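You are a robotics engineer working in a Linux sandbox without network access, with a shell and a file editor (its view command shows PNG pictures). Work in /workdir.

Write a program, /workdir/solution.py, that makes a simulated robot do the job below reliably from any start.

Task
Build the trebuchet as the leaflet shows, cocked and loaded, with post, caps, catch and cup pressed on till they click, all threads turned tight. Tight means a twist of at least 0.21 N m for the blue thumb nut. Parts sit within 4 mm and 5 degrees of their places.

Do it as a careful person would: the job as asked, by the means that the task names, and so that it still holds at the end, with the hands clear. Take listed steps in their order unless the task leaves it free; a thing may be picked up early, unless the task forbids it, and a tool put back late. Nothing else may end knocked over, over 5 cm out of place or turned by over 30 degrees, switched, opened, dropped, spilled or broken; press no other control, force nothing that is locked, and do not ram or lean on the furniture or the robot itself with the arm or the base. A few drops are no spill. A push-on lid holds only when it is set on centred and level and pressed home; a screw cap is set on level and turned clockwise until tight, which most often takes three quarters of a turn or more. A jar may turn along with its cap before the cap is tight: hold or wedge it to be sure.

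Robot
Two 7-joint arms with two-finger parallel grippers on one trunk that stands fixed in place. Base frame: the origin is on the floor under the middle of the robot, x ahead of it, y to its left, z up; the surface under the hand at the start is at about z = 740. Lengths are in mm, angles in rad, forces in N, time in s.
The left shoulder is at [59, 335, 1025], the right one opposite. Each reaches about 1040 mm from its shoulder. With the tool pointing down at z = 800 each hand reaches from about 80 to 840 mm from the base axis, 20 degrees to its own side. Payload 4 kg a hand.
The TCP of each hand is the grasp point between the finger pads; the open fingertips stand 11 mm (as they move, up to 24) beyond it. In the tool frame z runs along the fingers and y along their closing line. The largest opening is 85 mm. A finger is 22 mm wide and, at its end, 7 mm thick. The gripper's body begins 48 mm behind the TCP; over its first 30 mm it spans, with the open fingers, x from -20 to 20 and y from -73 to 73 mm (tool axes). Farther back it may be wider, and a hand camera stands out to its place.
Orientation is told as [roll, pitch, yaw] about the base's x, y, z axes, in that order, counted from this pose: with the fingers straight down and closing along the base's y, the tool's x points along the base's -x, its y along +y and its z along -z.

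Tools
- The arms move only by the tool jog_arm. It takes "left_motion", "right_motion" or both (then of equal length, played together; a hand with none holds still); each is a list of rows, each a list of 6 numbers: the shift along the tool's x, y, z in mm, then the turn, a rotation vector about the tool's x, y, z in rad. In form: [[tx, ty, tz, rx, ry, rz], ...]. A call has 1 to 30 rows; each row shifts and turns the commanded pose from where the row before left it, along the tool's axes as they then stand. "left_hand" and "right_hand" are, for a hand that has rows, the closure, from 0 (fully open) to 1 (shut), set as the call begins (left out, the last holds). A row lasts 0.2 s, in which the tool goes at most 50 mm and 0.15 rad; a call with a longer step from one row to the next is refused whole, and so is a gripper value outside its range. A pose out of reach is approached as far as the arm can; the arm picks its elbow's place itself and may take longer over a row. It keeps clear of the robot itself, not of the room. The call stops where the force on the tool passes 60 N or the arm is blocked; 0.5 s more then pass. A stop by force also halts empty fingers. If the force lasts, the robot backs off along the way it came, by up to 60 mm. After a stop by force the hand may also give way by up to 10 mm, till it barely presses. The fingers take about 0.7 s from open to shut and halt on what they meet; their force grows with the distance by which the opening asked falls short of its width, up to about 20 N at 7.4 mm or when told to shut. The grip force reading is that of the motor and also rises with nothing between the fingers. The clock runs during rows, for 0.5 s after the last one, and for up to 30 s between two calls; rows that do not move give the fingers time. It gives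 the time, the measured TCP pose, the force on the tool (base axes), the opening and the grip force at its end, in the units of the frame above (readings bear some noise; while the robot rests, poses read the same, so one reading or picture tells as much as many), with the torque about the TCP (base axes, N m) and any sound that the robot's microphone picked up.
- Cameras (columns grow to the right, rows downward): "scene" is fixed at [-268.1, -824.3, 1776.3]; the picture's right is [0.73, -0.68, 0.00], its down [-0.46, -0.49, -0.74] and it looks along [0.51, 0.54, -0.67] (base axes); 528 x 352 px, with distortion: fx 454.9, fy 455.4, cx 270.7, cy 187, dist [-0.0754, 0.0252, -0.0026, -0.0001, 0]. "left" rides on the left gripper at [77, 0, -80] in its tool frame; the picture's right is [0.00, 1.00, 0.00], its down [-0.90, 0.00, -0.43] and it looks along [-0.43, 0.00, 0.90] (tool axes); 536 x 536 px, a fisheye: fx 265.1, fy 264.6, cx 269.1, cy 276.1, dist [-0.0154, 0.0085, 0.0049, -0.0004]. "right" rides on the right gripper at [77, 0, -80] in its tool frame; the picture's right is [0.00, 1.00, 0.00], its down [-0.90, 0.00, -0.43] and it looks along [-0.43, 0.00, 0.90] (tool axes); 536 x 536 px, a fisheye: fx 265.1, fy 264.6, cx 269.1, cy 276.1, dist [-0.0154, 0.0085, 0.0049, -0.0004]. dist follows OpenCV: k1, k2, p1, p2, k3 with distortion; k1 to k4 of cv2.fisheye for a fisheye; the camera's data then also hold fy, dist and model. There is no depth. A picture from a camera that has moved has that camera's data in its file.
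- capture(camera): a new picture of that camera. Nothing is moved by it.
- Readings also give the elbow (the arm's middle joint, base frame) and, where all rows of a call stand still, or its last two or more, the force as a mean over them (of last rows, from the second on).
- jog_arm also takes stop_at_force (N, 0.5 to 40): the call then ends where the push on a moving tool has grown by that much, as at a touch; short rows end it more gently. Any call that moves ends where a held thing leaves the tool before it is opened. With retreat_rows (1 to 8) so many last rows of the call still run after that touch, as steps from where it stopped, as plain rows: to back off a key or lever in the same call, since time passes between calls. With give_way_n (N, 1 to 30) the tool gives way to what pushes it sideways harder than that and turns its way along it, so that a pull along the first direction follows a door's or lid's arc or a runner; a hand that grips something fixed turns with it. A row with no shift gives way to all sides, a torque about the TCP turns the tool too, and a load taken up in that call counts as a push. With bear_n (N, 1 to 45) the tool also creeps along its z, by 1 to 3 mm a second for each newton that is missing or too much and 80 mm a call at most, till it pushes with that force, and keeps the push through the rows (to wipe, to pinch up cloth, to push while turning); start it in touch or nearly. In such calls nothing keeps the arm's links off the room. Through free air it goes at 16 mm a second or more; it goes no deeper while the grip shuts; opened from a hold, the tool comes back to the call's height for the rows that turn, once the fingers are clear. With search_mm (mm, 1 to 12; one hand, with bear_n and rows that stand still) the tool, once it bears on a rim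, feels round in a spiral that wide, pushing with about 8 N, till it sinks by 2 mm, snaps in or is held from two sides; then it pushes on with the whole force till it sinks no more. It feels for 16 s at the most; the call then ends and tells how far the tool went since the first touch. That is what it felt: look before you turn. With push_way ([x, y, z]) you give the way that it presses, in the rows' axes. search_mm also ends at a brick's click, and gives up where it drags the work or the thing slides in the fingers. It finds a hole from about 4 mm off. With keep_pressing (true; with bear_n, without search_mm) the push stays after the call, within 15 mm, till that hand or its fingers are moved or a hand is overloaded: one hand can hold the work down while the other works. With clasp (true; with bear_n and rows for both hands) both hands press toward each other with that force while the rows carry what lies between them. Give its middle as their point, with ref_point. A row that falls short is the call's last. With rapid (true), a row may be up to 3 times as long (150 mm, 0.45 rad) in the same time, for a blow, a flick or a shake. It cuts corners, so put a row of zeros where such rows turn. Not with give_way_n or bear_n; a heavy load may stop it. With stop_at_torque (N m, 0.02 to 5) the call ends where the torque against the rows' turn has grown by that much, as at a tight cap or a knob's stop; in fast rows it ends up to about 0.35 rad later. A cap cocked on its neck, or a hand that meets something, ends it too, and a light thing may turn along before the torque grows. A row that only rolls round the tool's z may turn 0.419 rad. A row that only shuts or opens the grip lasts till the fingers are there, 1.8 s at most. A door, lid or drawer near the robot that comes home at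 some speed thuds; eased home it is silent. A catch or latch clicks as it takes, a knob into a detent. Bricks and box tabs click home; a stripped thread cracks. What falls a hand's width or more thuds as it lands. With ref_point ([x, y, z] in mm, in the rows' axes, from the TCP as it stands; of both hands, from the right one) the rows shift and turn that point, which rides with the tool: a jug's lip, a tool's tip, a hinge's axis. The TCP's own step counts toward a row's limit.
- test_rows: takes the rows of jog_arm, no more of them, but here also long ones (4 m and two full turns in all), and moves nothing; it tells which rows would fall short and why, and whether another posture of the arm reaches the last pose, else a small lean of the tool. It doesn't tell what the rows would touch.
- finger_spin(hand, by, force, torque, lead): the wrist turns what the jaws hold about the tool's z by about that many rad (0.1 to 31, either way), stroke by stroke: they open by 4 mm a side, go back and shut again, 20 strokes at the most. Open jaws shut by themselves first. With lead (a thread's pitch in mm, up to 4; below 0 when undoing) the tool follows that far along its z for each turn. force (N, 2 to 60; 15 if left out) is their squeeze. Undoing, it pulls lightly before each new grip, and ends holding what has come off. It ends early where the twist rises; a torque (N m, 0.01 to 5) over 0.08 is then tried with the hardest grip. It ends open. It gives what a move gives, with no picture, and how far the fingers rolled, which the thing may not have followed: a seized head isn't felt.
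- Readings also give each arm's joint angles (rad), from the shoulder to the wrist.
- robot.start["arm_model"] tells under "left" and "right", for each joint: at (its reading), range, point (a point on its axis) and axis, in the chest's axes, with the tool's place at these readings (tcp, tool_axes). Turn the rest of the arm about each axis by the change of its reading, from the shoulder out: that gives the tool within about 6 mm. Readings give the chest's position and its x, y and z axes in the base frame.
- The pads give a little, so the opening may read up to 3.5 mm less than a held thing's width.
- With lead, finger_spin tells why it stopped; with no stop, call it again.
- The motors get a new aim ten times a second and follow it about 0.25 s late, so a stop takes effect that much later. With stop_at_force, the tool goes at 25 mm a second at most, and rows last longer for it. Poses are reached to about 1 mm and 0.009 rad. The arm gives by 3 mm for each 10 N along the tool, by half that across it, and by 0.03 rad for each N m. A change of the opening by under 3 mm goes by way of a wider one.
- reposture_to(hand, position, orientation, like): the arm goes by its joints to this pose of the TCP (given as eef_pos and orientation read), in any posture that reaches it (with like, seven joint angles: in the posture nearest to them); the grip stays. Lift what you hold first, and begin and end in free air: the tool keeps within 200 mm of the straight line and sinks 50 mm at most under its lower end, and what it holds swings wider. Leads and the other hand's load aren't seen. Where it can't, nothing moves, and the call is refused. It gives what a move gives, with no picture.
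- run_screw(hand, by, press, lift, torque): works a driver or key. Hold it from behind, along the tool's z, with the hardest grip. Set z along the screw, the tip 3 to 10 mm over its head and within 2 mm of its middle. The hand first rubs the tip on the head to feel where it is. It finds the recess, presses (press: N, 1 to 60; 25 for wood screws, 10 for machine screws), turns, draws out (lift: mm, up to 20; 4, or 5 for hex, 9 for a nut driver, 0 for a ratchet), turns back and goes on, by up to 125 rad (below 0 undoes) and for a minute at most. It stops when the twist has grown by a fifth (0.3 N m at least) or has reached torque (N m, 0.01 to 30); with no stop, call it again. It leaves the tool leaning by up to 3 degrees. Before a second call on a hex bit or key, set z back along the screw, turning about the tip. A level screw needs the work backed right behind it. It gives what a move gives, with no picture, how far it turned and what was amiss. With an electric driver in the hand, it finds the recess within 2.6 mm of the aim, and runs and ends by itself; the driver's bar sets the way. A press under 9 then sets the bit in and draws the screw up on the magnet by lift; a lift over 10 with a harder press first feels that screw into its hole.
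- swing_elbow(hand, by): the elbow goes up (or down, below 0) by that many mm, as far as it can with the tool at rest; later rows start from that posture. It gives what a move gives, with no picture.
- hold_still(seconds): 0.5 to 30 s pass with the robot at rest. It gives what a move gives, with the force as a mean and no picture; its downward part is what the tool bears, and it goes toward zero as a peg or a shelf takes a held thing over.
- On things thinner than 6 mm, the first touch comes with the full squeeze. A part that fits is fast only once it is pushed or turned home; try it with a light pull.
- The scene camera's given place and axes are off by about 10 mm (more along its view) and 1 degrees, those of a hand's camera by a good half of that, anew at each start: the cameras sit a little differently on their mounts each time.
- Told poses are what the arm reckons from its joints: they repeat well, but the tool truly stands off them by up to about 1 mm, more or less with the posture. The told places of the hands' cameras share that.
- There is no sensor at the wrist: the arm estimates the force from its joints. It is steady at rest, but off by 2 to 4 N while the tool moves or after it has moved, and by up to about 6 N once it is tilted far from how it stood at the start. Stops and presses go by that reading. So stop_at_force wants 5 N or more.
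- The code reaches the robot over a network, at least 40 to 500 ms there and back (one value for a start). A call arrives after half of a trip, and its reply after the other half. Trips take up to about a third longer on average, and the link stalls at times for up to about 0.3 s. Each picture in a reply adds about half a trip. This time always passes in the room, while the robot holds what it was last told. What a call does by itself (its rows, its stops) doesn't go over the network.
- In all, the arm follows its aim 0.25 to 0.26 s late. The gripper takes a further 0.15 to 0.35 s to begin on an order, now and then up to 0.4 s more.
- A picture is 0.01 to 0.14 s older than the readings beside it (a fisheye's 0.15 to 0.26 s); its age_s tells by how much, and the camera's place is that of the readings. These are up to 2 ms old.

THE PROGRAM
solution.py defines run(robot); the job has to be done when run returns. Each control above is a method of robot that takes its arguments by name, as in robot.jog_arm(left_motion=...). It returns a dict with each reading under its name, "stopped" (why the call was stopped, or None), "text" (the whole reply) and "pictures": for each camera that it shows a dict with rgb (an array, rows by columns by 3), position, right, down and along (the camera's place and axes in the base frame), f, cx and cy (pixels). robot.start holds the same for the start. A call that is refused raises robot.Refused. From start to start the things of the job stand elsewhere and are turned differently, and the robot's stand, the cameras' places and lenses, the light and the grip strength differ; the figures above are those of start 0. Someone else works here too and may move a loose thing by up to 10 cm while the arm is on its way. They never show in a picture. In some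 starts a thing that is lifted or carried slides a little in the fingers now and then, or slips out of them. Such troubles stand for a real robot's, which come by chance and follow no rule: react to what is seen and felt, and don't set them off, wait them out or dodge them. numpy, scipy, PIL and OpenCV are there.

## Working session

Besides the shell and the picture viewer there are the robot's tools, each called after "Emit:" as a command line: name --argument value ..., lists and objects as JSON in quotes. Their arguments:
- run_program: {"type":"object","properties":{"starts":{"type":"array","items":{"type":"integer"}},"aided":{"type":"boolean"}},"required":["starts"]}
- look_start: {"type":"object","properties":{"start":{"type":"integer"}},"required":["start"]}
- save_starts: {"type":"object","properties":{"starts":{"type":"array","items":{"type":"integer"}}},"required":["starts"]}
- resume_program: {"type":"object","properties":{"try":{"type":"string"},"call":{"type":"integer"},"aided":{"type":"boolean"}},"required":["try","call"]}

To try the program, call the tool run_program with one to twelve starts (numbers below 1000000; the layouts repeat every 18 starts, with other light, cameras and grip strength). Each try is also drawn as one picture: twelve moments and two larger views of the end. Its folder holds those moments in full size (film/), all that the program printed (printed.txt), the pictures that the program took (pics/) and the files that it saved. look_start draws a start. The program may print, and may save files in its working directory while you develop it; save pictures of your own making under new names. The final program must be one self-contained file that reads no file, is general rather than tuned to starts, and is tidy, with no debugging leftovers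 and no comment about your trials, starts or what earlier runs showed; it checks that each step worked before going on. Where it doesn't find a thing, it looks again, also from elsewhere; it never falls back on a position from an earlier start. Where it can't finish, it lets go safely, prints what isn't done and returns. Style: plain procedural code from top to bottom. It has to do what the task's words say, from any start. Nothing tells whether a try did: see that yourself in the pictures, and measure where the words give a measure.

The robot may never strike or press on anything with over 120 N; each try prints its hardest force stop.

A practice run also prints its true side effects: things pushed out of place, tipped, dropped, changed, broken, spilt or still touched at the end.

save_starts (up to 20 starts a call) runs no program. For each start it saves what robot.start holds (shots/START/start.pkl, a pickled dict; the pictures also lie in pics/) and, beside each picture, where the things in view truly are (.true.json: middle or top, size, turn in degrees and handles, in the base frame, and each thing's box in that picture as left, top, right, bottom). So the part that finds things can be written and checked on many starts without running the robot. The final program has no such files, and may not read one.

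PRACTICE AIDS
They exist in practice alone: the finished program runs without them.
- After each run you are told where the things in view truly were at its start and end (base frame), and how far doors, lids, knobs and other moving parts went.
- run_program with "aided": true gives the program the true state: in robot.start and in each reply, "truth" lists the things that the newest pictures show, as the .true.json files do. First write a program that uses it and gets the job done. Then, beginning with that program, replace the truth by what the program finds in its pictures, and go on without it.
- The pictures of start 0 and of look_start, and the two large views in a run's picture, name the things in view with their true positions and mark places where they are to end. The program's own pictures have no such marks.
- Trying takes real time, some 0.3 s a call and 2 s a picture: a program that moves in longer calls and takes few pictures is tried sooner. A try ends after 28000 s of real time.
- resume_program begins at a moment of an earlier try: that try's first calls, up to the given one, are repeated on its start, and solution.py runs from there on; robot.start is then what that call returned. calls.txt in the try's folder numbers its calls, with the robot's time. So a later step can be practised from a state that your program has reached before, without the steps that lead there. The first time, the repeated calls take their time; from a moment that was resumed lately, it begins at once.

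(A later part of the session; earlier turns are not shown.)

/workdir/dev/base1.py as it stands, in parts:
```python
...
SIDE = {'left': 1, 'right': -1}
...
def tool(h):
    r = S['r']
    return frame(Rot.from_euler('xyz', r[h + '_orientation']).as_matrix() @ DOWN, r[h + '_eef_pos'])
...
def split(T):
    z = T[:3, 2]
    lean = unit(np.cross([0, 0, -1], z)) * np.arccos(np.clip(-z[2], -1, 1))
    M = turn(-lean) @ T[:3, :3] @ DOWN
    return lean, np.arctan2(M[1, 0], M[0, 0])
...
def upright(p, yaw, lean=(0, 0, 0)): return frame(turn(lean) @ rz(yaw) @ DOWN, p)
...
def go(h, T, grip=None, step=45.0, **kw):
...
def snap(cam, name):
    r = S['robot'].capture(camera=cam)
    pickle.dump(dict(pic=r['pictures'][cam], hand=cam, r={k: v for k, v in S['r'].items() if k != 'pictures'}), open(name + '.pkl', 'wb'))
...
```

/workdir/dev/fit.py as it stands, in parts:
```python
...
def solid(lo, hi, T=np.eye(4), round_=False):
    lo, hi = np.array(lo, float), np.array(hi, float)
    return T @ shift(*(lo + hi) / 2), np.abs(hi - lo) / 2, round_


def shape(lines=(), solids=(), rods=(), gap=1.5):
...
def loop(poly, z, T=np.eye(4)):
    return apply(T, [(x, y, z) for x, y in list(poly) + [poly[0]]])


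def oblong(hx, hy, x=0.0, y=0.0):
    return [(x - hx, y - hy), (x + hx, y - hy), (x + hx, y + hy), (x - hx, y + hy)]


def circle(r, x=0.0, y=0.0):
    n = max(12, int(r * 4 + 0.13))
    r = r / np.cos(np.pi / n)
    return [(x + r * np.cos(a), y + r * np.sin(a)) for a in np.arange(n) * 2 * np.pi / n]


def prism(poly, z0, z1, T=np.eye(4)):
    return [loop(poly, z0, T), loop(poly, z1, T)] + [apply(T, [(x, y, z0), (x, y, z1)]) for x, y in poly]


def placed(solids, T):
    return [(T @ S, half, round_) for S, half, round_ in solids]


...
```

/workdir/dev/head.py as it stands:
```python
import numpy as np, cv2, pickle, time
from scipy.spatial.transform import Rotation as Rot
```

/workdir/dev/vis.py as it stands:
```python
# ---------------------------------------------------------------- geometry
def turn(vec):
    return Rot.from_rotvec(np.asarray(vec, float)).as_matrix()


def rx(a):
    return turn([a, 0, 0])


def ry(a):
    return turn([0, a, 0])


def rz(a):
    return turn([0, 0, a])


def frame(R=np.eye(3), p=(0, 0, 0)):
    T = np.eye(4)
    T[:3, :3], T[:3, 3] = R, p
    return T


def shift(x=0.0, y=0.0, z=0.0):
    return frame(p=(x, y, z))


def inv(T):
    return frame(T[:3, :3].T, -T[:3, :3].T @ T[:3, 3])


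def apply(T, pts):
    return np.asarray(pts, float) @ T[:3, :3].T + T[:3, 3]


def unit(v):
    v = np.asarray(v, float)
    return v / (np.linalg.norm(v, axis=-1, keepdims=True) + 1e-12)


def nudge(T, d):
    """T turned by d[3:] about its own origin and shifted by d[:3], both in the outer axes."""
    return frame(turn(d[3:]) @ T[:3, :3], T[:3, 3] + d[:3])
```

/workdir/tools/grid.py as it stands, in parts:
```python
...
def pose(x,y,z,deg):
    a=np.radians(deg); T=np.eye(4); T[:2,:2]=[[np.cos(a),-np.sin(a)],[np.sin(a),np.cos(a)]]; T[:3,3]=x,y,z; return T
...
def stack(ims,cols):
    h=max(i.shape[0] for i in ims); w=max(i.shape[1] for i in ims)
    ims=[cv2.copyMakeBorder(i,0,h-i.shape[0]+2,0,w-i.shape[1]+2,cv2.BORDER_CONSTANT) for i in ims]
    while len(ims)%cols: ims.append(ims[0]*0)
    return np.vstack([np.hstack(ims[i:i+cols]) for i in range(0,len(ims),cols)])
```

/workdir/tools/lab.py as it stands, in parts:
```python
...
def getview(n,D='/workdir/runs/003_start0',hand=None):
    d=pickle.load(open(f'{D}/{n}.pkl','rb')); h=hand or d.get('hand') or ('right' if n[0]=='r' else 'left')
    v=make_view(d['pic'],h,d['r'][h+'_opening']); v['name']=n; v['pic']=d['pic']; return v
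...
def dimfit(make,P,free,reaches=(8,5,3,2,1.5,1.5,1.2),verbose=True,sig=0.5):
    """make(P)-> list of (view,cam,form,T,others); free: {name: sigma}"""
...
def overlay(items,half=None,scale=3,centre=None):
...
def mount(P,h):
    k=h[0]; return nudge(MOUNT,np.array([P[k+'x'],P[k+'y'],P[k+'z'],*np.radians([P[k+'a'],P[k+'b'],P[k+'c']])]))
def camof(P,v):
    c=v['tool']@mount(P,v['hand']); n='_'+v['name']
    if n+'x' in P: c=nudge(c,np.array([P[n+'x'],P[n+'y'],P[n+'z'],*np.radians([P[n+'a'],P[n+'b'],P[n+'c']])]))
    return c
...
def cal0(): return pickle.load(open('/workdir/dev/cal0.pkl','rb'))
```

View /workdir/tmp/a.png

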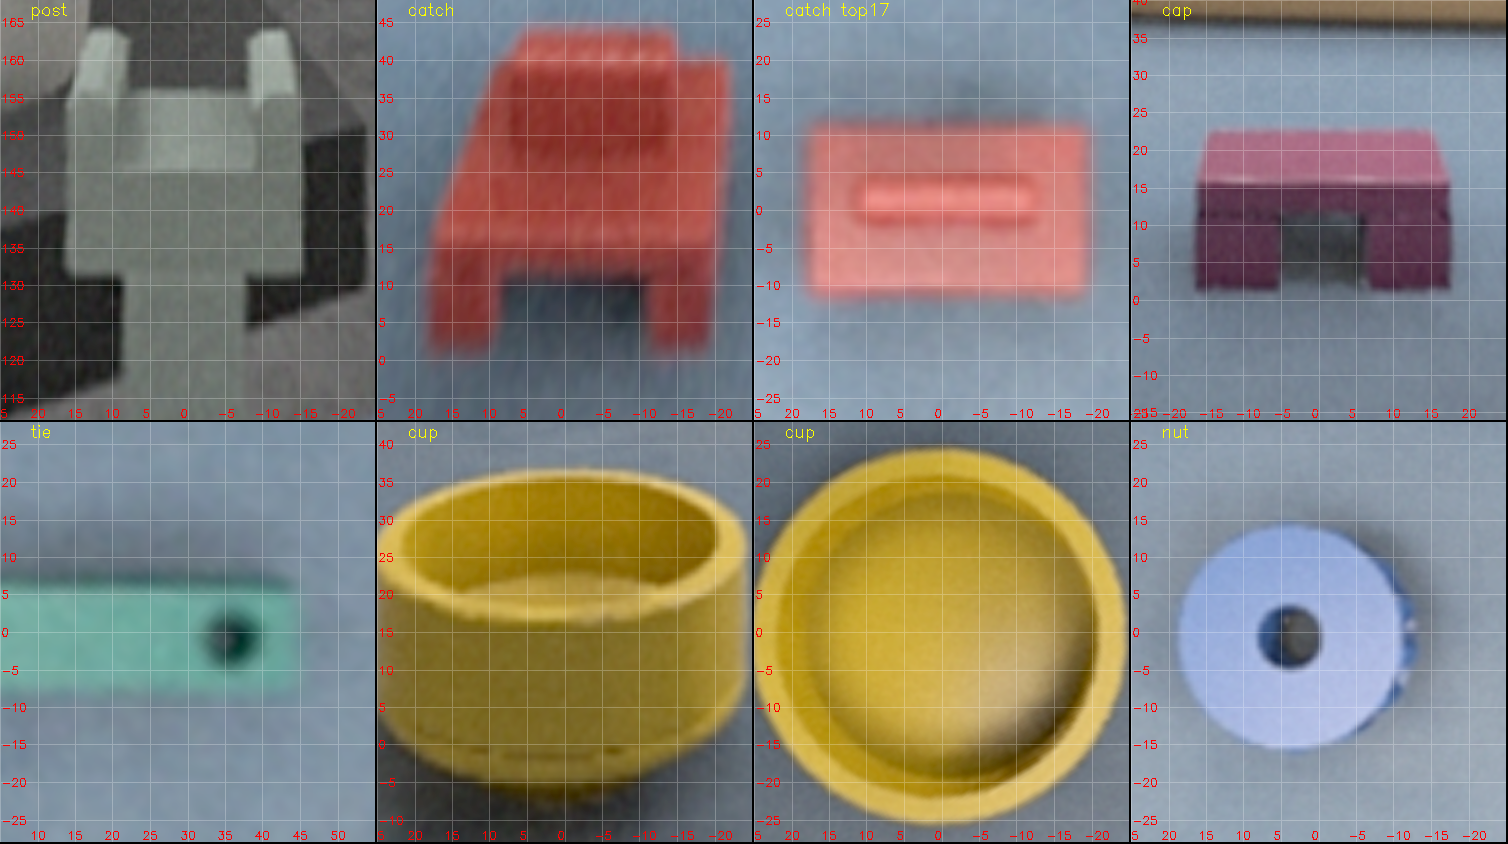

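```bash
cd /workdir; cat > dev/m_parts.py <<'E'
import sys; sys.path.insert(0,'/workdir/tools')
from lab import *
C=cal0(); D5='/workdir/runs/005_start0'; D3='/workdir/runs/003_start0'
import os
def G(n):
    v=getview(n,D3 if os.path.exists(f'{D3}/{n}.pkl') else D5); v['f']+=C['f']; v['fy']+=C['f']; return v
XZ=frame(rx(np.pi/2)); YZ=frame(np.array([[0,0,1],[1,0,0],[0,1,0.]]))
def post(P):
    a,b,c,z1,z2,z3=[P[k] for k in 'a b c z1 z2 z3'.split()]
    half=[(a,0),(a,z1),(b,z1),(b,z3),(c+1,z3),(c,z3-2),(c,z2)]
    return shape(prism(half+[(-x,z) for x,z in half[::-1]],-P['t'],P['t'],YZ),[solid((-P['t'],-a,0),(P['t'],a,z1)),solid((-P['t'],-b,z1),(P['t'],b,z2))]+[solid((-P['t'],s*(c+.5),z2),(P['t'],s*b,z3)) for s in(-1,1)])
def catch(P):
    a,b,c,z1,z2,z3,t,u=[P[k] for k in 'a b c z1 z2 z3 t u'.split()]
    half=[(c,z1),(c,0),(b,0),(b,z2)]
    poly=half+[(-x,z) for x,z in half[::-1]]
    return shape([loop(poly,-a,YZ),loop(poly,a,YZ),loop(oblong(a,b),z2)[:2],loop(oblong(a,b),z2)[2:4],loop(oblong(a,b),0)[:2],loop(oblong(a,b),0)[2:4]]+prism(oblong(t,u),z2,z3),[solid((-a,-b,0),(a,b,z2)),solid((-t,-u,z2),(t,u,z3))])
def cap(P):
    a,b,c,z1,z2=[P[k] for k in 'a b c z1 z2'.split()]
    half=[(c,z1),(c,0),(b,0),(b,z2)]
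    poly=half+[(-x,z) for x,z in half[::-1]]
    return shape([loop(poly,-a,XZ),loop(poly,a,XZ)]+[loop(oblong(b,a),z)[i:i+2] for z in (0,z2) for i in (1,3)],[solid((-b,-a,0),(b,a,z2))])
def tie(P):
    return shape(prism(oblong(P['a'],P['b']),0,P['h'])+[loop(circle(P['r'],s*P['c']),P['h']) for s in(-1,1)],[solid((-P['a'],-P['b'],0),(P['a'],P['b'],P['h']))])
def block(P): return shape(prism(oblong(P['a'],P['b']),0,P['h']),[solid((-P['a'],-P['b'],0),(P['a'],P['b'],P['h']))])
def disc(P):
    r,h,z0=P['r'],P['h'],P.get('z0',0)
    return shape([loop(circle(r),h),loop(circle(P.get('r2',r)),z0),loop(circle(P['q']),h)],[solid((-r,-r,z0),(r,r,h),round_=True)],[((0,0,z0),(0,0,h),P.get('r2',r))])
def tower(P):
    g=lambda s:[P[k] for k in s.split()]
    t,fx,fz,l0,l1,w,hx,hz,top,nx,nz,px,pr,pz,c0,c1=g('t fx fz l0 l1 w hx hz top nx nz px pr pz c0 c1')
    leg=lambda z: l0+(l1-l0)*(z-30)/101
    half=[(fx,0),(fx,fz-3),(fx-3,fz),(leg(fz)+w,fz),(leg(hz)+w,hz),(hx,hz),(hx,top),(nx+1,top),(nx,top-2),(nx,nz)]
    L=prism(half+[(-x,z) for x,z in half[::-1]],-t,t,XZ)
    for z0,z1 in ((fz,c0),(c1,hz)):
        q=[(leg(z0)-w,z0),(leg(z1)-w,z1),(w-leg(z1),z1),(w-leg(z0),z0)]; L+=[loop(q,t,XZ),loop(q,-t,XZ)]
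    S=[solid((-fx,-t,0),(fx,t,fz)),solid((-hx,-t,hz),(hx,t,nz)),solid((-18,-t,c0),(18,t,c1))]
    for s in(-1,1):
        S+=[solid((s*(nx+.4),-t,nz),(s*hx,t,top)),solid((-w*.97,-t,0),(w*.97,t,106),shift(s*l0,0,30)@ry(-s*np.arctan2(l0-l1,101))),solid((s*px-pr,-pr,fz),(s*px+pr,pr,pz),round_=True)]
        L+=[loop(circle(pr*0.7,s*px),pz)]
    return shape(L,S,[((s*px,0,fz),(s*px,0,pz-2),pr) for s in(-1,1)])
def beam(P):
    g=lambda s:[P[k] for k in s.split()]
    a,b,h,ax,ar,al,sr,sl,sx,st,sh,fr,fh,px,pr,ph=g('a b h ax ar al sr sl sx st sh fr fh px pr ph')
    L=[np.array([(-a+4,y,z),(a-4,y,z)]) for y in(-b,b) for z in (0,h)]+[np.array([(x,-b,h/2),(x,b,h/2)]) for x in(-a,a)]
    L+=[loop(circle(fr,sx),fh),loop(circle(st-.5,sx),sh),loop(circle(st,sx),fh),loop(circle(pr*.8,px),ph),loop(circle(pr,px),h)]
    A=shift(ax,0,h/2)@XZ
    L+=[loop(circle(ar),s*al,A) for s in(-1,1)]+[loop(circle(sr),s*sl,A) for s in(-1,1)]
    S=[solid((-a+1,-b,0),(a-1,b,h)),solid((-ar,-ar,-al),(ar,ar,al),A,True),solid((-sr,-sr,-sl),(sr,sr,sl),A,True),solid((sx-fr,-fr,h),(sx+fr,fr,fh),round_=True),solid((sx-st,-st,h),(sx+st,st,sh-.5),round_=True),solid((px-pr,-pr,h),(px+pr,pr,ph-1),round_=True)]
    R=[((sx,0,fh),(sx,0,sh-1),st),((px,0,h),(px,0,ph-1),pr)]+[((ax,s*y0,h/2),(ax,s*y1,h/2),r) for s in(-1,1) for y0,y1,r in((b,sl,sr),(sl,al,ar))]
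    return shape(L,S,R)
def rack(P):
    g=lambda s:[P[k] for k in s.split()]
    a,b,h,c,sx,sy,sz,kx,kh,kz=g('a b h c sx sy sz kx kh kz')
    L=prism(oblong(a,b,c),0,h); S=[solid((c-a,-b,0),(c+a,b,h))]
    for x,y,hx,hy,z in [(0,35,sx,sy,sz),(0,-35,sx,sy,sz),(kx,0,kh,kh,kz)]:
        L+=prism(oblong(hx,hy,x,y),h,z); S.append(solid((x-hx,y-hy,h),(x+hx,y+hy,z)))
    return shape(L,S)
FR=dict(t=4,fx=60,fz=30,l0=31,l1=7,w=4.6,hx=13.5,hz=131,top=160,nx=4.3,nz=146,px=50,pr=2.7,pz=48,c0=75,c1=85)
RK=dict(a=90,b=65,h=10,c=15,sx=65,sy=9,sz=22,kx=90,kh=14,kz=26)
rk=lambda: placed(rack(RK)['solids'],pose(561,287.5,740,-103))
jobs={
 'post':(post,dict(a=8,b=15.7,c=8.7,z1=131,z2=145,z3=155,t=8),(336,329,740,159),'lp0 lp1 lp2 lp3 lp4 lp5',[]),
 'catch':(catch,dict(a=11.5,b=19,c=10,z1=10,z2=15,z3=29,t=3,u=12),(400,260,740,10),'lc0 lc1 lc2 lp2 lf2 lp5',[]),
 'cap':(cap,dict(a=7.5,b=17.5,c=5.5,z1=10,z2=15),(315,55,740,-86),'rk0 rk1 rb0 rb2',[]),
 'tie':(tie,dict(a=44,b=7,h=9,r=3.7,c=35),(308,237,740,-74),'lp0 lc0 lc1 lt0 lp5 lc2',[]),
 'block':(block,dict(a=15,b=25,h=30),(547,-248,740,70),'rq0 ra0 rb10 rb9',[]),
 'disc':(disc,dict(r=20,h=9,q=5),(372,-244,740,0),'rn0 rn1 rq0',[]),
 'nut':(disc,dict(r=15,h=12,q=4.2,r2=15.5),(357,-175,740,0),'rn0 rn1 rb9 rb10',[]),
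 'cup':(disc,dict(r=24.6,h=27,q=21,z0=7),(625,-367,740,0),'rc0 rc1 rc2 rc3',[]),
 'tower':(tower,FR,(527,295,750,-103),'lf0 lf1 lf2 lf3 lf5 lf6',rk()),
 'beam':(beam,dict(a=144,b=8,h=9.6,ax=-65,ar=3.5,al=47,sr=4.8,sl=29,sx=-130,st=4,sh=56,fr=13.5,fh=12,px=135,pr=3.5,ph=19),(602,-53,751.5,-90),'ra0 ra1 ra2 ra3 ra4 ra5',[]),
 'rack':(rack,RK,(561,287.5,740,-103),'lf0 lf1 lf2 lf3 lf5 lf6',placed(tower(FR)['solids'],pose(527,295,750,-103))+placed(tower(FR)['solids'],pose(595,280,750,-103))),
}
out=[]
for name in sys.argv[1:]:
    fn,dims,p,views,oth=jobs[name]; V=[G(n) for n in views.split()]
    P=dict(C); P.update({'d'+k:v for k,v in dims.items()}); P.update(X=p[0],Y=p[1],Z=p[2],W=p[3])
    per={}
    for v in V:
        for a in 'xyzabc': P['_'+v['name']+a]=0; per['_'+v['name']+a]=0.05 if a in 'xyz' else 0.005
    def make(P):
        f=fn({k:P['d'+k] for k in dims}); return [(v,camof(P,v),f,pose(P['X'],P['Y'],P['Z'],P['W']),oth) for v in V]
    print(name)
    P=dimfit(make,P,dict(X=2,Y=2,W=2,Z=0.2),reaches=(6,4,2),verbose=False)
    P=dimfit(make,P,dict(X=2,Y=2,W=2,Z=0.1,**{'d'+k:(3 if name=='rack' else 0.5) for k in dims},**per),reaches=(5,4,3,2,1.5) if name=='rack' else (3,2,2,1.5,1.5))
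    out+=overlay(make(P),scale=1.9)[:4]
cv2.imwrite('/workdir/tmp/a.png',stack(out,4))
E
python3 dev/m_parts.py post catch cap tie block disc nut cup; python3 dev/m_parts.py tower beam rack
```

```text
Traceback (most recent call last):
  File "/workdir/dev/m_parts.py", line 72, in <module>
    'rack':(rack,RK,(561,287.5,740,-103),'lf0 lf1 lf2 lf3 lf5 lf6',placed(tower(FR)['solids'],pose(527,295,750,-103))+placed(tower(FR)['solids'],pose(595,280,750,-103))),
                                                                          ~~~~~^^^^
  File "/workdir/dev/m_parts.py", line 38, in tower
    S+=[solid((s*(nx+.4),-t,nz),(s*hx,t,top)),solid((-w*.97,-t,0),(w*.97,t,106),shift(s*l0,0,30)@ry(-s*np.arctan2(l0-l1,101))),solid((s*px-pr,-pr,fz),(s*px+pr,pr,pz),round_=True)]
                                                                                ~~~~~~~~~~~~~~~~^~~~~~~~~~~~~~~~~~~~~~~~~~~~~
ValueError: matmul: Input operand 1 has a mismatch in its core dimension 0, with gufunc signature (n?,k),(k,m?)->(n?,m?) (size 3 is different from 4)
Traceback (most recent call last):
  File "/workdir/dev/m_parts.py", line 72, in <module>
    'rack':(rack,RK,(561,287.5,740,-103),'lf0 lf1 lf2 lf3 lf5 lf6',placed(tower(FR)['solids'],pose(527,295,750,-103))+placed(tower(FR)['solids'],pose(595,280,750,-103))),
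                                                                          ~~~~~^^^^
  File "/workdir/dev/m_parts.py", line 38, in tower
    S+=[solid((s*(nx+.4),-t,nz),(s*hx,t,top)),solid((-w*.97,-t,0),(w*.97,t,106),shift(s*l0,0,30)@ry(-s*np.arctan2(l0-l1,101))),solid((s*px-pr,-pr,fz),(s*px+pr,pr,pz),round_=True)]
                                                                                ~~~~~~~~~~~~~~~~^~~~~~~~~~~~~~~~~~~~~~~~~~~~~
ValueError: matmul: Input operand 1 has a mismatch in its core dimension 0, with gufunc signature (n?,k),(k,m?)->(n?,m?) (size 3 is different from 4)
```

View /workdir/tmp/a.png

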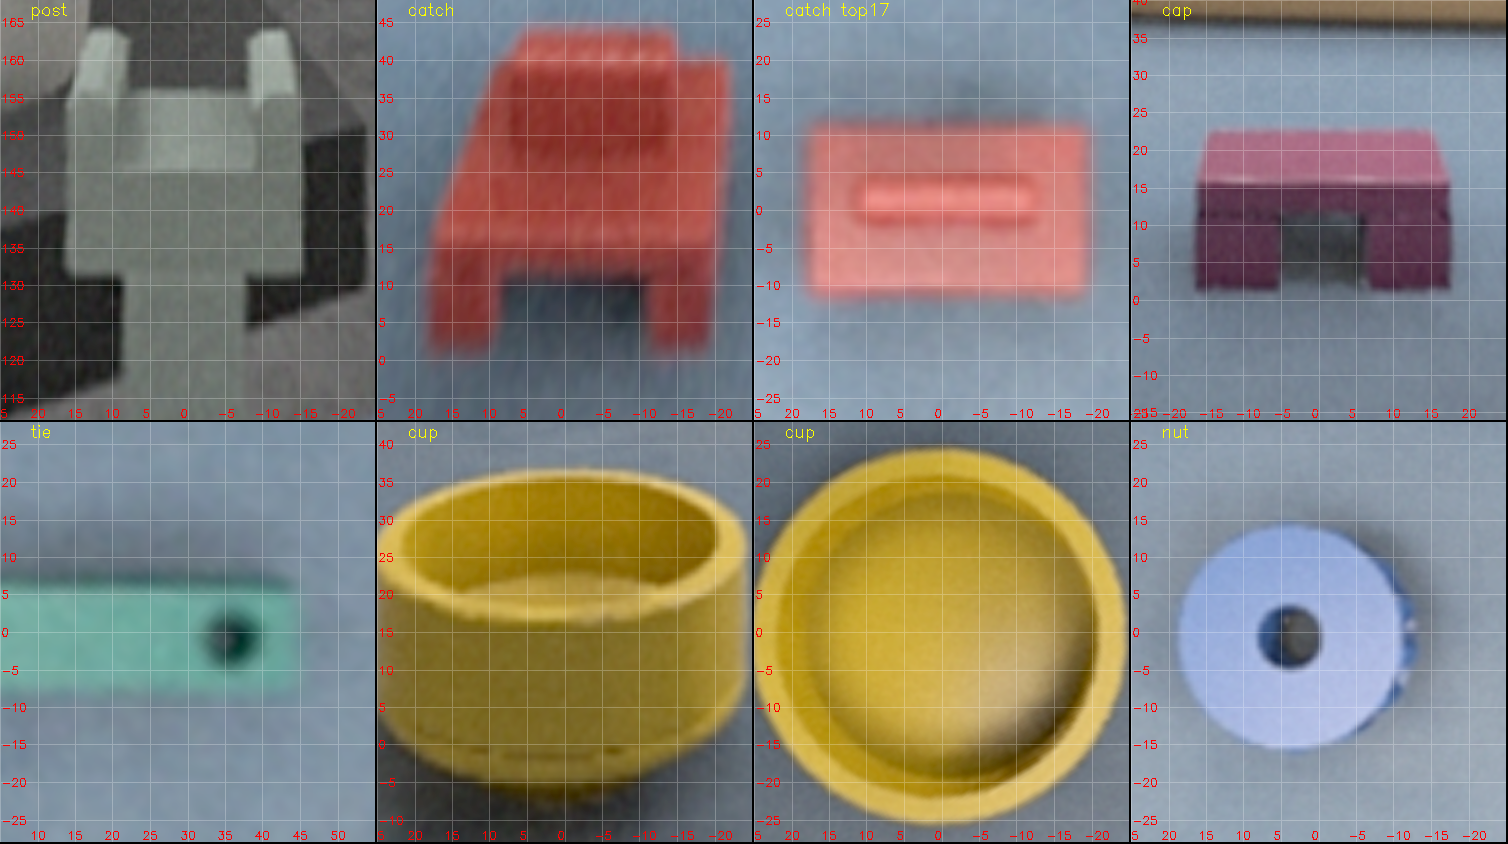

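```bash
cd /workdir; sed -i 's/shift(s\*l0,0,30)@ry(-s\*np.arctan2(l0-l1,101))/frame(ry(-s*np.arctan2(l0-l1,101)),(s*l0,0,30))/' dev/m_parts.py; python3 dev/m_parts.py post catch cap tie block disc nut cup; python3 dev/m_parts.py tower beam rack
```

```text
post
n 2119 mad 0.22192233867154615 inl 0.7594980882264571
X=336.72, Y=328.61, W=158.45, Z=740.11, da=8.00, db=15.44, dc=9.22, dz1=131.39, dz2=145.12, dz3=154.29, dt=7.97
catch
n 1377 mad 0.36495026089642785 inl 0.7340571167768475
X=400.63, Y=259.43, W=10.12, Z=739.53, da=11.25, db=18.72, dc=10.19, dz1=11.05, dz2=14.51, dz3=28.42, dt=2.18, du=11.48
cap
n 523 mad 0.25838566486172476 inl 0.8344255386318503
X=315.33, Y=54.26, W=-85.72, Z=740.21, da=7.02, db=17.16, dc=6.03, dz1=10.90, dz2=14.82
tie
n 1462 mad 0.18653736928820724 inl 0.8524657506438769
X=308.05, Y=236.12, W=-74.17, Z=739.53, da=43.75, db=6.84, dh=9.52, dr=3.63, dc=35.10
block
n 446 mad 0.2517009178125096 inl 0.7547996333646583
X=547.76, Y=-248.56, W=69.88, Z=740.12, da=14.61, db=24.65, dh=29.58
disc
n 318 mad 0.24334214777597746 inl 0.7193549285372332
X=372.14, Y=-245.09, W=-0.03, Z=739.66, dr=19.36, dh=9.26, dq=5.15
nut
n 457 mad 0.23857912006816262 inl 0.8102404183711684
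X=356.60, Y=-175.72, W=-0.07, Z=741.83, dr=14.54, dh=12.64, dq=4.16, dr2=14.36
cup
n 827 mad 0.17584386813945457 inl 0.9516324062877872
X=624.91, Y=-366.45, W=-0.13, Z=741.63, dr=24.24, dh=27.01, dq=20.79, dz0=9.36
tower
n 4526 mad 0.28096463054403453 inl 0.705032400193686
X=526.97, Y=294.56, W=-102.71, Z=749.86, dt=4.10, dfx=59.36, dfz=28.84, dl0=33.91, dl1=6.82, dw=4.96, dhx=13.91, dhz=131.44, dtop=159.96, dnx=4.42, dnz=145.86, dpx=51.28, dpr=2.54, dpz=48.26, dc0=75.19, dc1=83.85
beam
n 4436 mad 0.18425476591660475 inl 0.8543585191015567
X=602.56, Y=-53.43, W=-90.10, Z=752.83, da=144.31, db=8.14, dh=9.15, dax=-64.98, dar=3.69, dal=46.80, dsr=4.77, dsl=28.73, dsx=-129.96, dst=4.02, dsh=55.04, dfr=13.65, dfh=12.27, dpx=135.39, dpr=3.70, dph=18.42
rack
n 6232 mad 0.19758352932233159 inl 0.7490496784226353
X=557.40, Y=287.87, W=-102.61, Z=741.21, da=90.05, db=66.65, dh=8.01, dc=15.34, dsx=68.28, dsy=7.48, dsz=24.22, dkx=91.39, dkh=11.87, dkz=28.64
```

View /workdir/tmp/a.png

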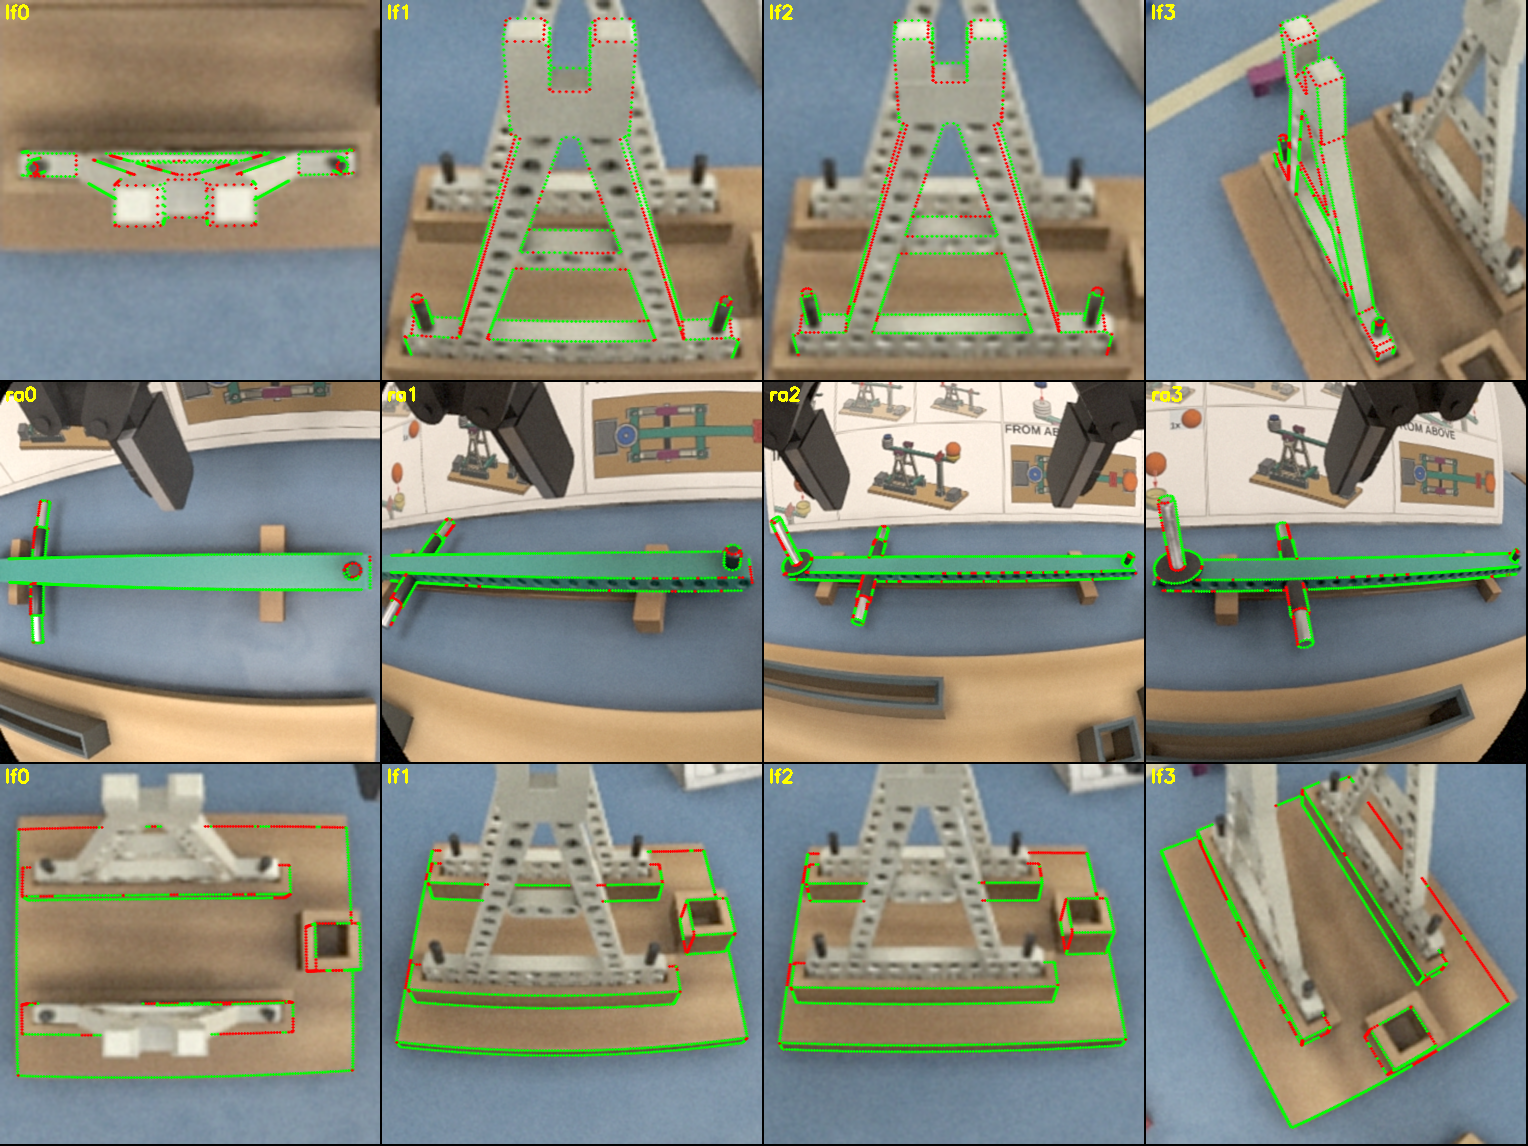

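```bash
cd /workdir
cat > dev/m_fing.py <<'E'
import sys; sys.path.insert(0,'/workdir/tools')
import lab
from lab import *
C=cal0(); D5='/workdir/runs/005_start0'; D3='/workdir/runs/003_start0'
import os
def G(n): return getview(n,D3 if os.path.exists(f'{D3}/{n}.pkl') else D5)
def pads(P,w):
    tip=P['tip']-44+np.sqrt(57.5**2-(w/2-5.7)**2); L=[];S=[]
    for s in (-1,1):
        y0,y1=s*(w/2+P['in']),s*(w/2+P['out']); x=P['x']; z0=tip-30
        L+=[np.array([(x,y0,z0),(x,y0,tip),(x,y1,tip),(x,y1,z0)]),np.array([(x,y0,tip),(-x,y0,tip),(-x,y0,z0)])]
        S+=[solid((-x,y0,z0-7),(x,y1,tip))]
    return shape(L,S,gap=1)
lab.fingers=lambda v,c:[]
for grp in ('lg0 lg25 lg50 lg75 lg90','lb0 lb1 lb2 lb3 lb4 lb5','rb0 rb1 rb2 rb3 rb4 rb5 rb6 rb7'):
    V=[G(n) for n in grp.split()]; k=grp[0]
    P=dict(C,tip=11,x=11,out=7.5); P['in']=0; P['f']=0
    def make(P): return [(v,mount(P,v['hand']),pads(P,v['opening']),np.eye(4),[]) for v in V]
    print([round(C[k+a],2) for a in 'xyzabc'])
    P=dimfit(make,P,{k+a:1 for a in 'xyz'},reaches=(5,4,3,2,2),verbose=True)
    P=dimfit(make,P,{**{k+a:1 for a in 'xyz'},'in':1,'out':1,'x':1},reaches=(3,2,2,1.5))
    if grp[1]=='g': o=overlay(make(P),half=140,scale=2.7,centre=(269,350)); o=[o[0],o[2],o[4]]
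    elif k=='r': o+=overlay(make(P),half=140,scale=2.7,centre=(269,350))[1:2]
cv2.imwrite('/workdir/tmp/a.png',stack([i[80:560] for i in o],2))
E
python3 dev/m_fing.py
```

```text
[np.float64(4.05), np.float64(-2.53), np.float64(-6.24), np.float64(-0.17), np.float64(-0.81), np.float64(-0.42)]
n 1190 mad 0.5594774002407104 inl 0.48673684134866424
lx=6.07, ly=-2.51, lz=-5.12
n 1180 mad 0.25360441964994646 inl 0.6677709332026944
lx=4.95, ly=-2.60, lz=-4.32, in=0.06, out=6.95, x=10.57
[np.float64(4.05), np.float64(-2.53), np.float64(-6.24), np.float64(-0.17), np.float64(-0.81), np.float64(-0.42)]
n 1428 mad 0.42686752474731093 inl 0.46326023993106064
lx=4.68, ly=-2.57, lz=-5.60
n 1428 mad 0.0980122963642095 inl 0.7915539427110356
lx=4.15, ly=-2.55, lz=-6.67, in=0.48, out=5.52, x=12.19
[np.float64(-5.6), np.float64(-5.97), np.float64(6.71), np.float64(-0.32), np.float64(-0.07), np.float64(0.16)]
n 1904 mad 0.39158361703562755 inl 0.4731984400429989
rx=-5.50, ry=-6.26, rz=6.47
n 1872 mad 0.15193765641214327 inl 0.6890102968024624
rx=-5.40, ry=-6.28, rz=6.21, in=0.12, out=6.82, x=10.89
```

View /workdir/tmp/a.png

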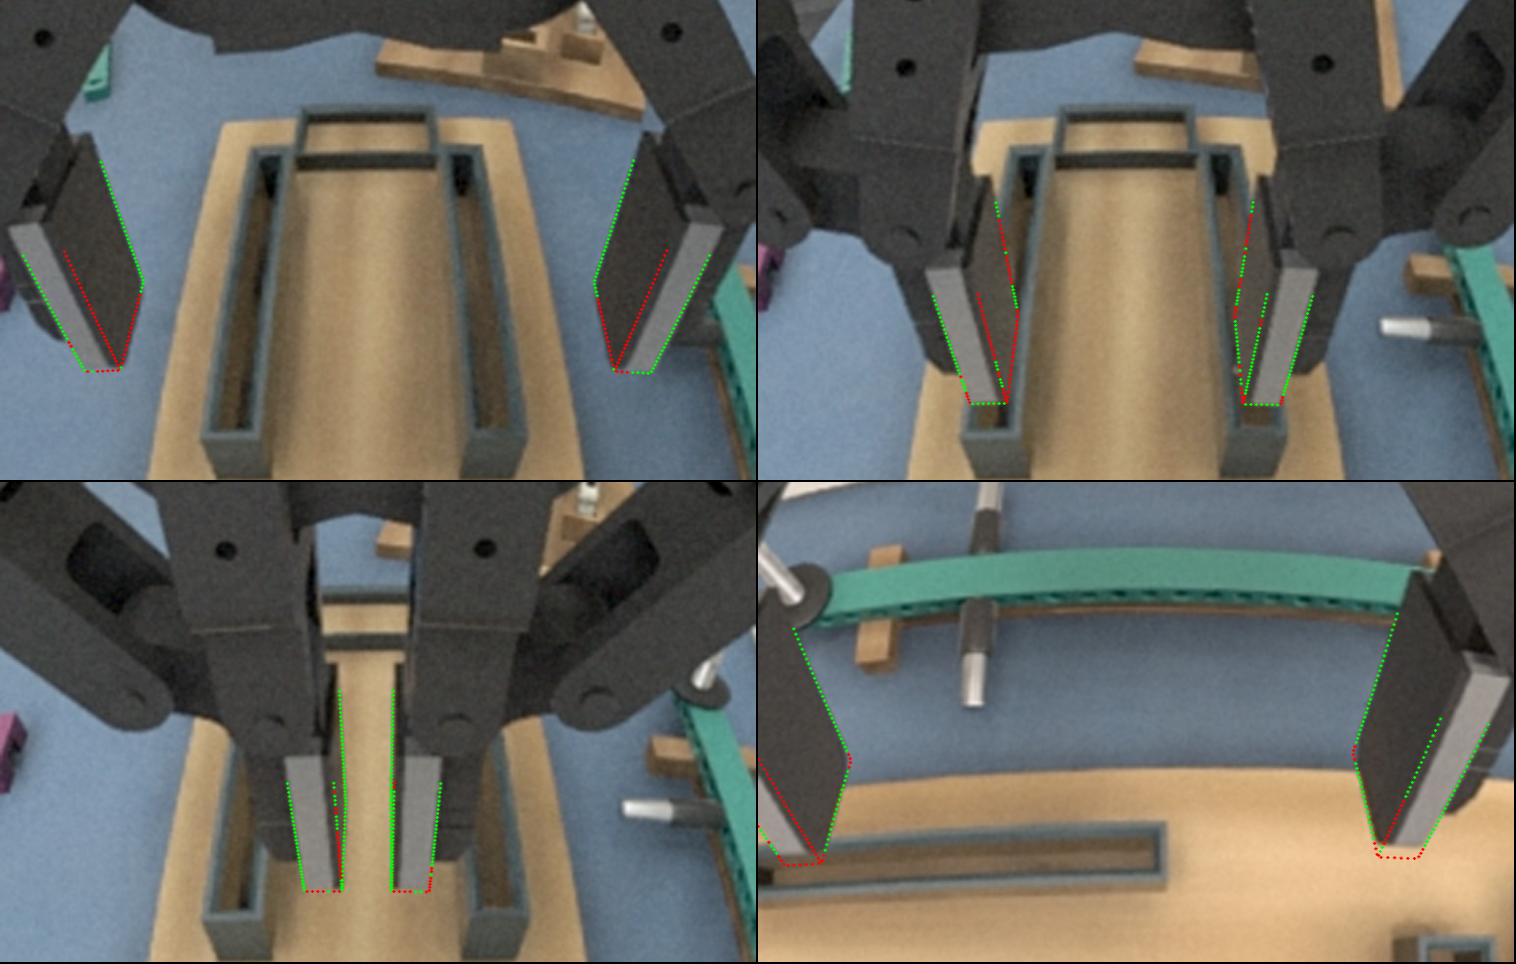

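```bash
cd /workdir
cat > dev/e4.py <<'E'

D = np.radians
def run(robot):
    S['robot'] = robot; S['r'] = robot.start
    truth = robot.start['truth']
    pickle.dump(truth, open('truth.pkl', 'wb'))
    for h in SIDE:
        pickle.dump(dict(pic=robot.start['pictures'][h], hand=h, r={k: v for k, v in S['r'].items() if k != 'pictures'}), open(h[0] + 's.pkl', 'wb'))
    B = np.array([t['centre'] for t in truth if t['name'] == 'trebuchet base'][0]) * [1, 1, 0]
    go('right', upright([330, -450, 1060], D(-40)))
    for h, s in SIDE.items():
        for i, (x, y, z, yaw, lean) in enumerate([(-70, 110, 990, 0, (0, 0)), (-40, 90, 985, 90, (0, 0)), (-70, 150, 1000, 180, (0, 0)), (30, 340, 1020, 130, (0, -10)), (-60, 370, 1010, 30, (-12, 0))]):
            T = upright(B + [x, s * y, z], s * D(yaw), (s * D(lean[0]), D(lean[1]), 0))
            go(h, T); snap(h, h[0] + str(i))
            if np.linalg.norm(tool(h)[:3, 3] - T[:3, 3]) > 6: print(h, i, 'short', tool(h)[:3, 3] - T[:3, 3])
        if h == 'left': go(h, upright([330, s * 450, 1060], s * D(40)))
E
cat dev/head.py dev/vis.py dev/base1.py dev/e4.py > solution.py
```

```text
(no output)
```

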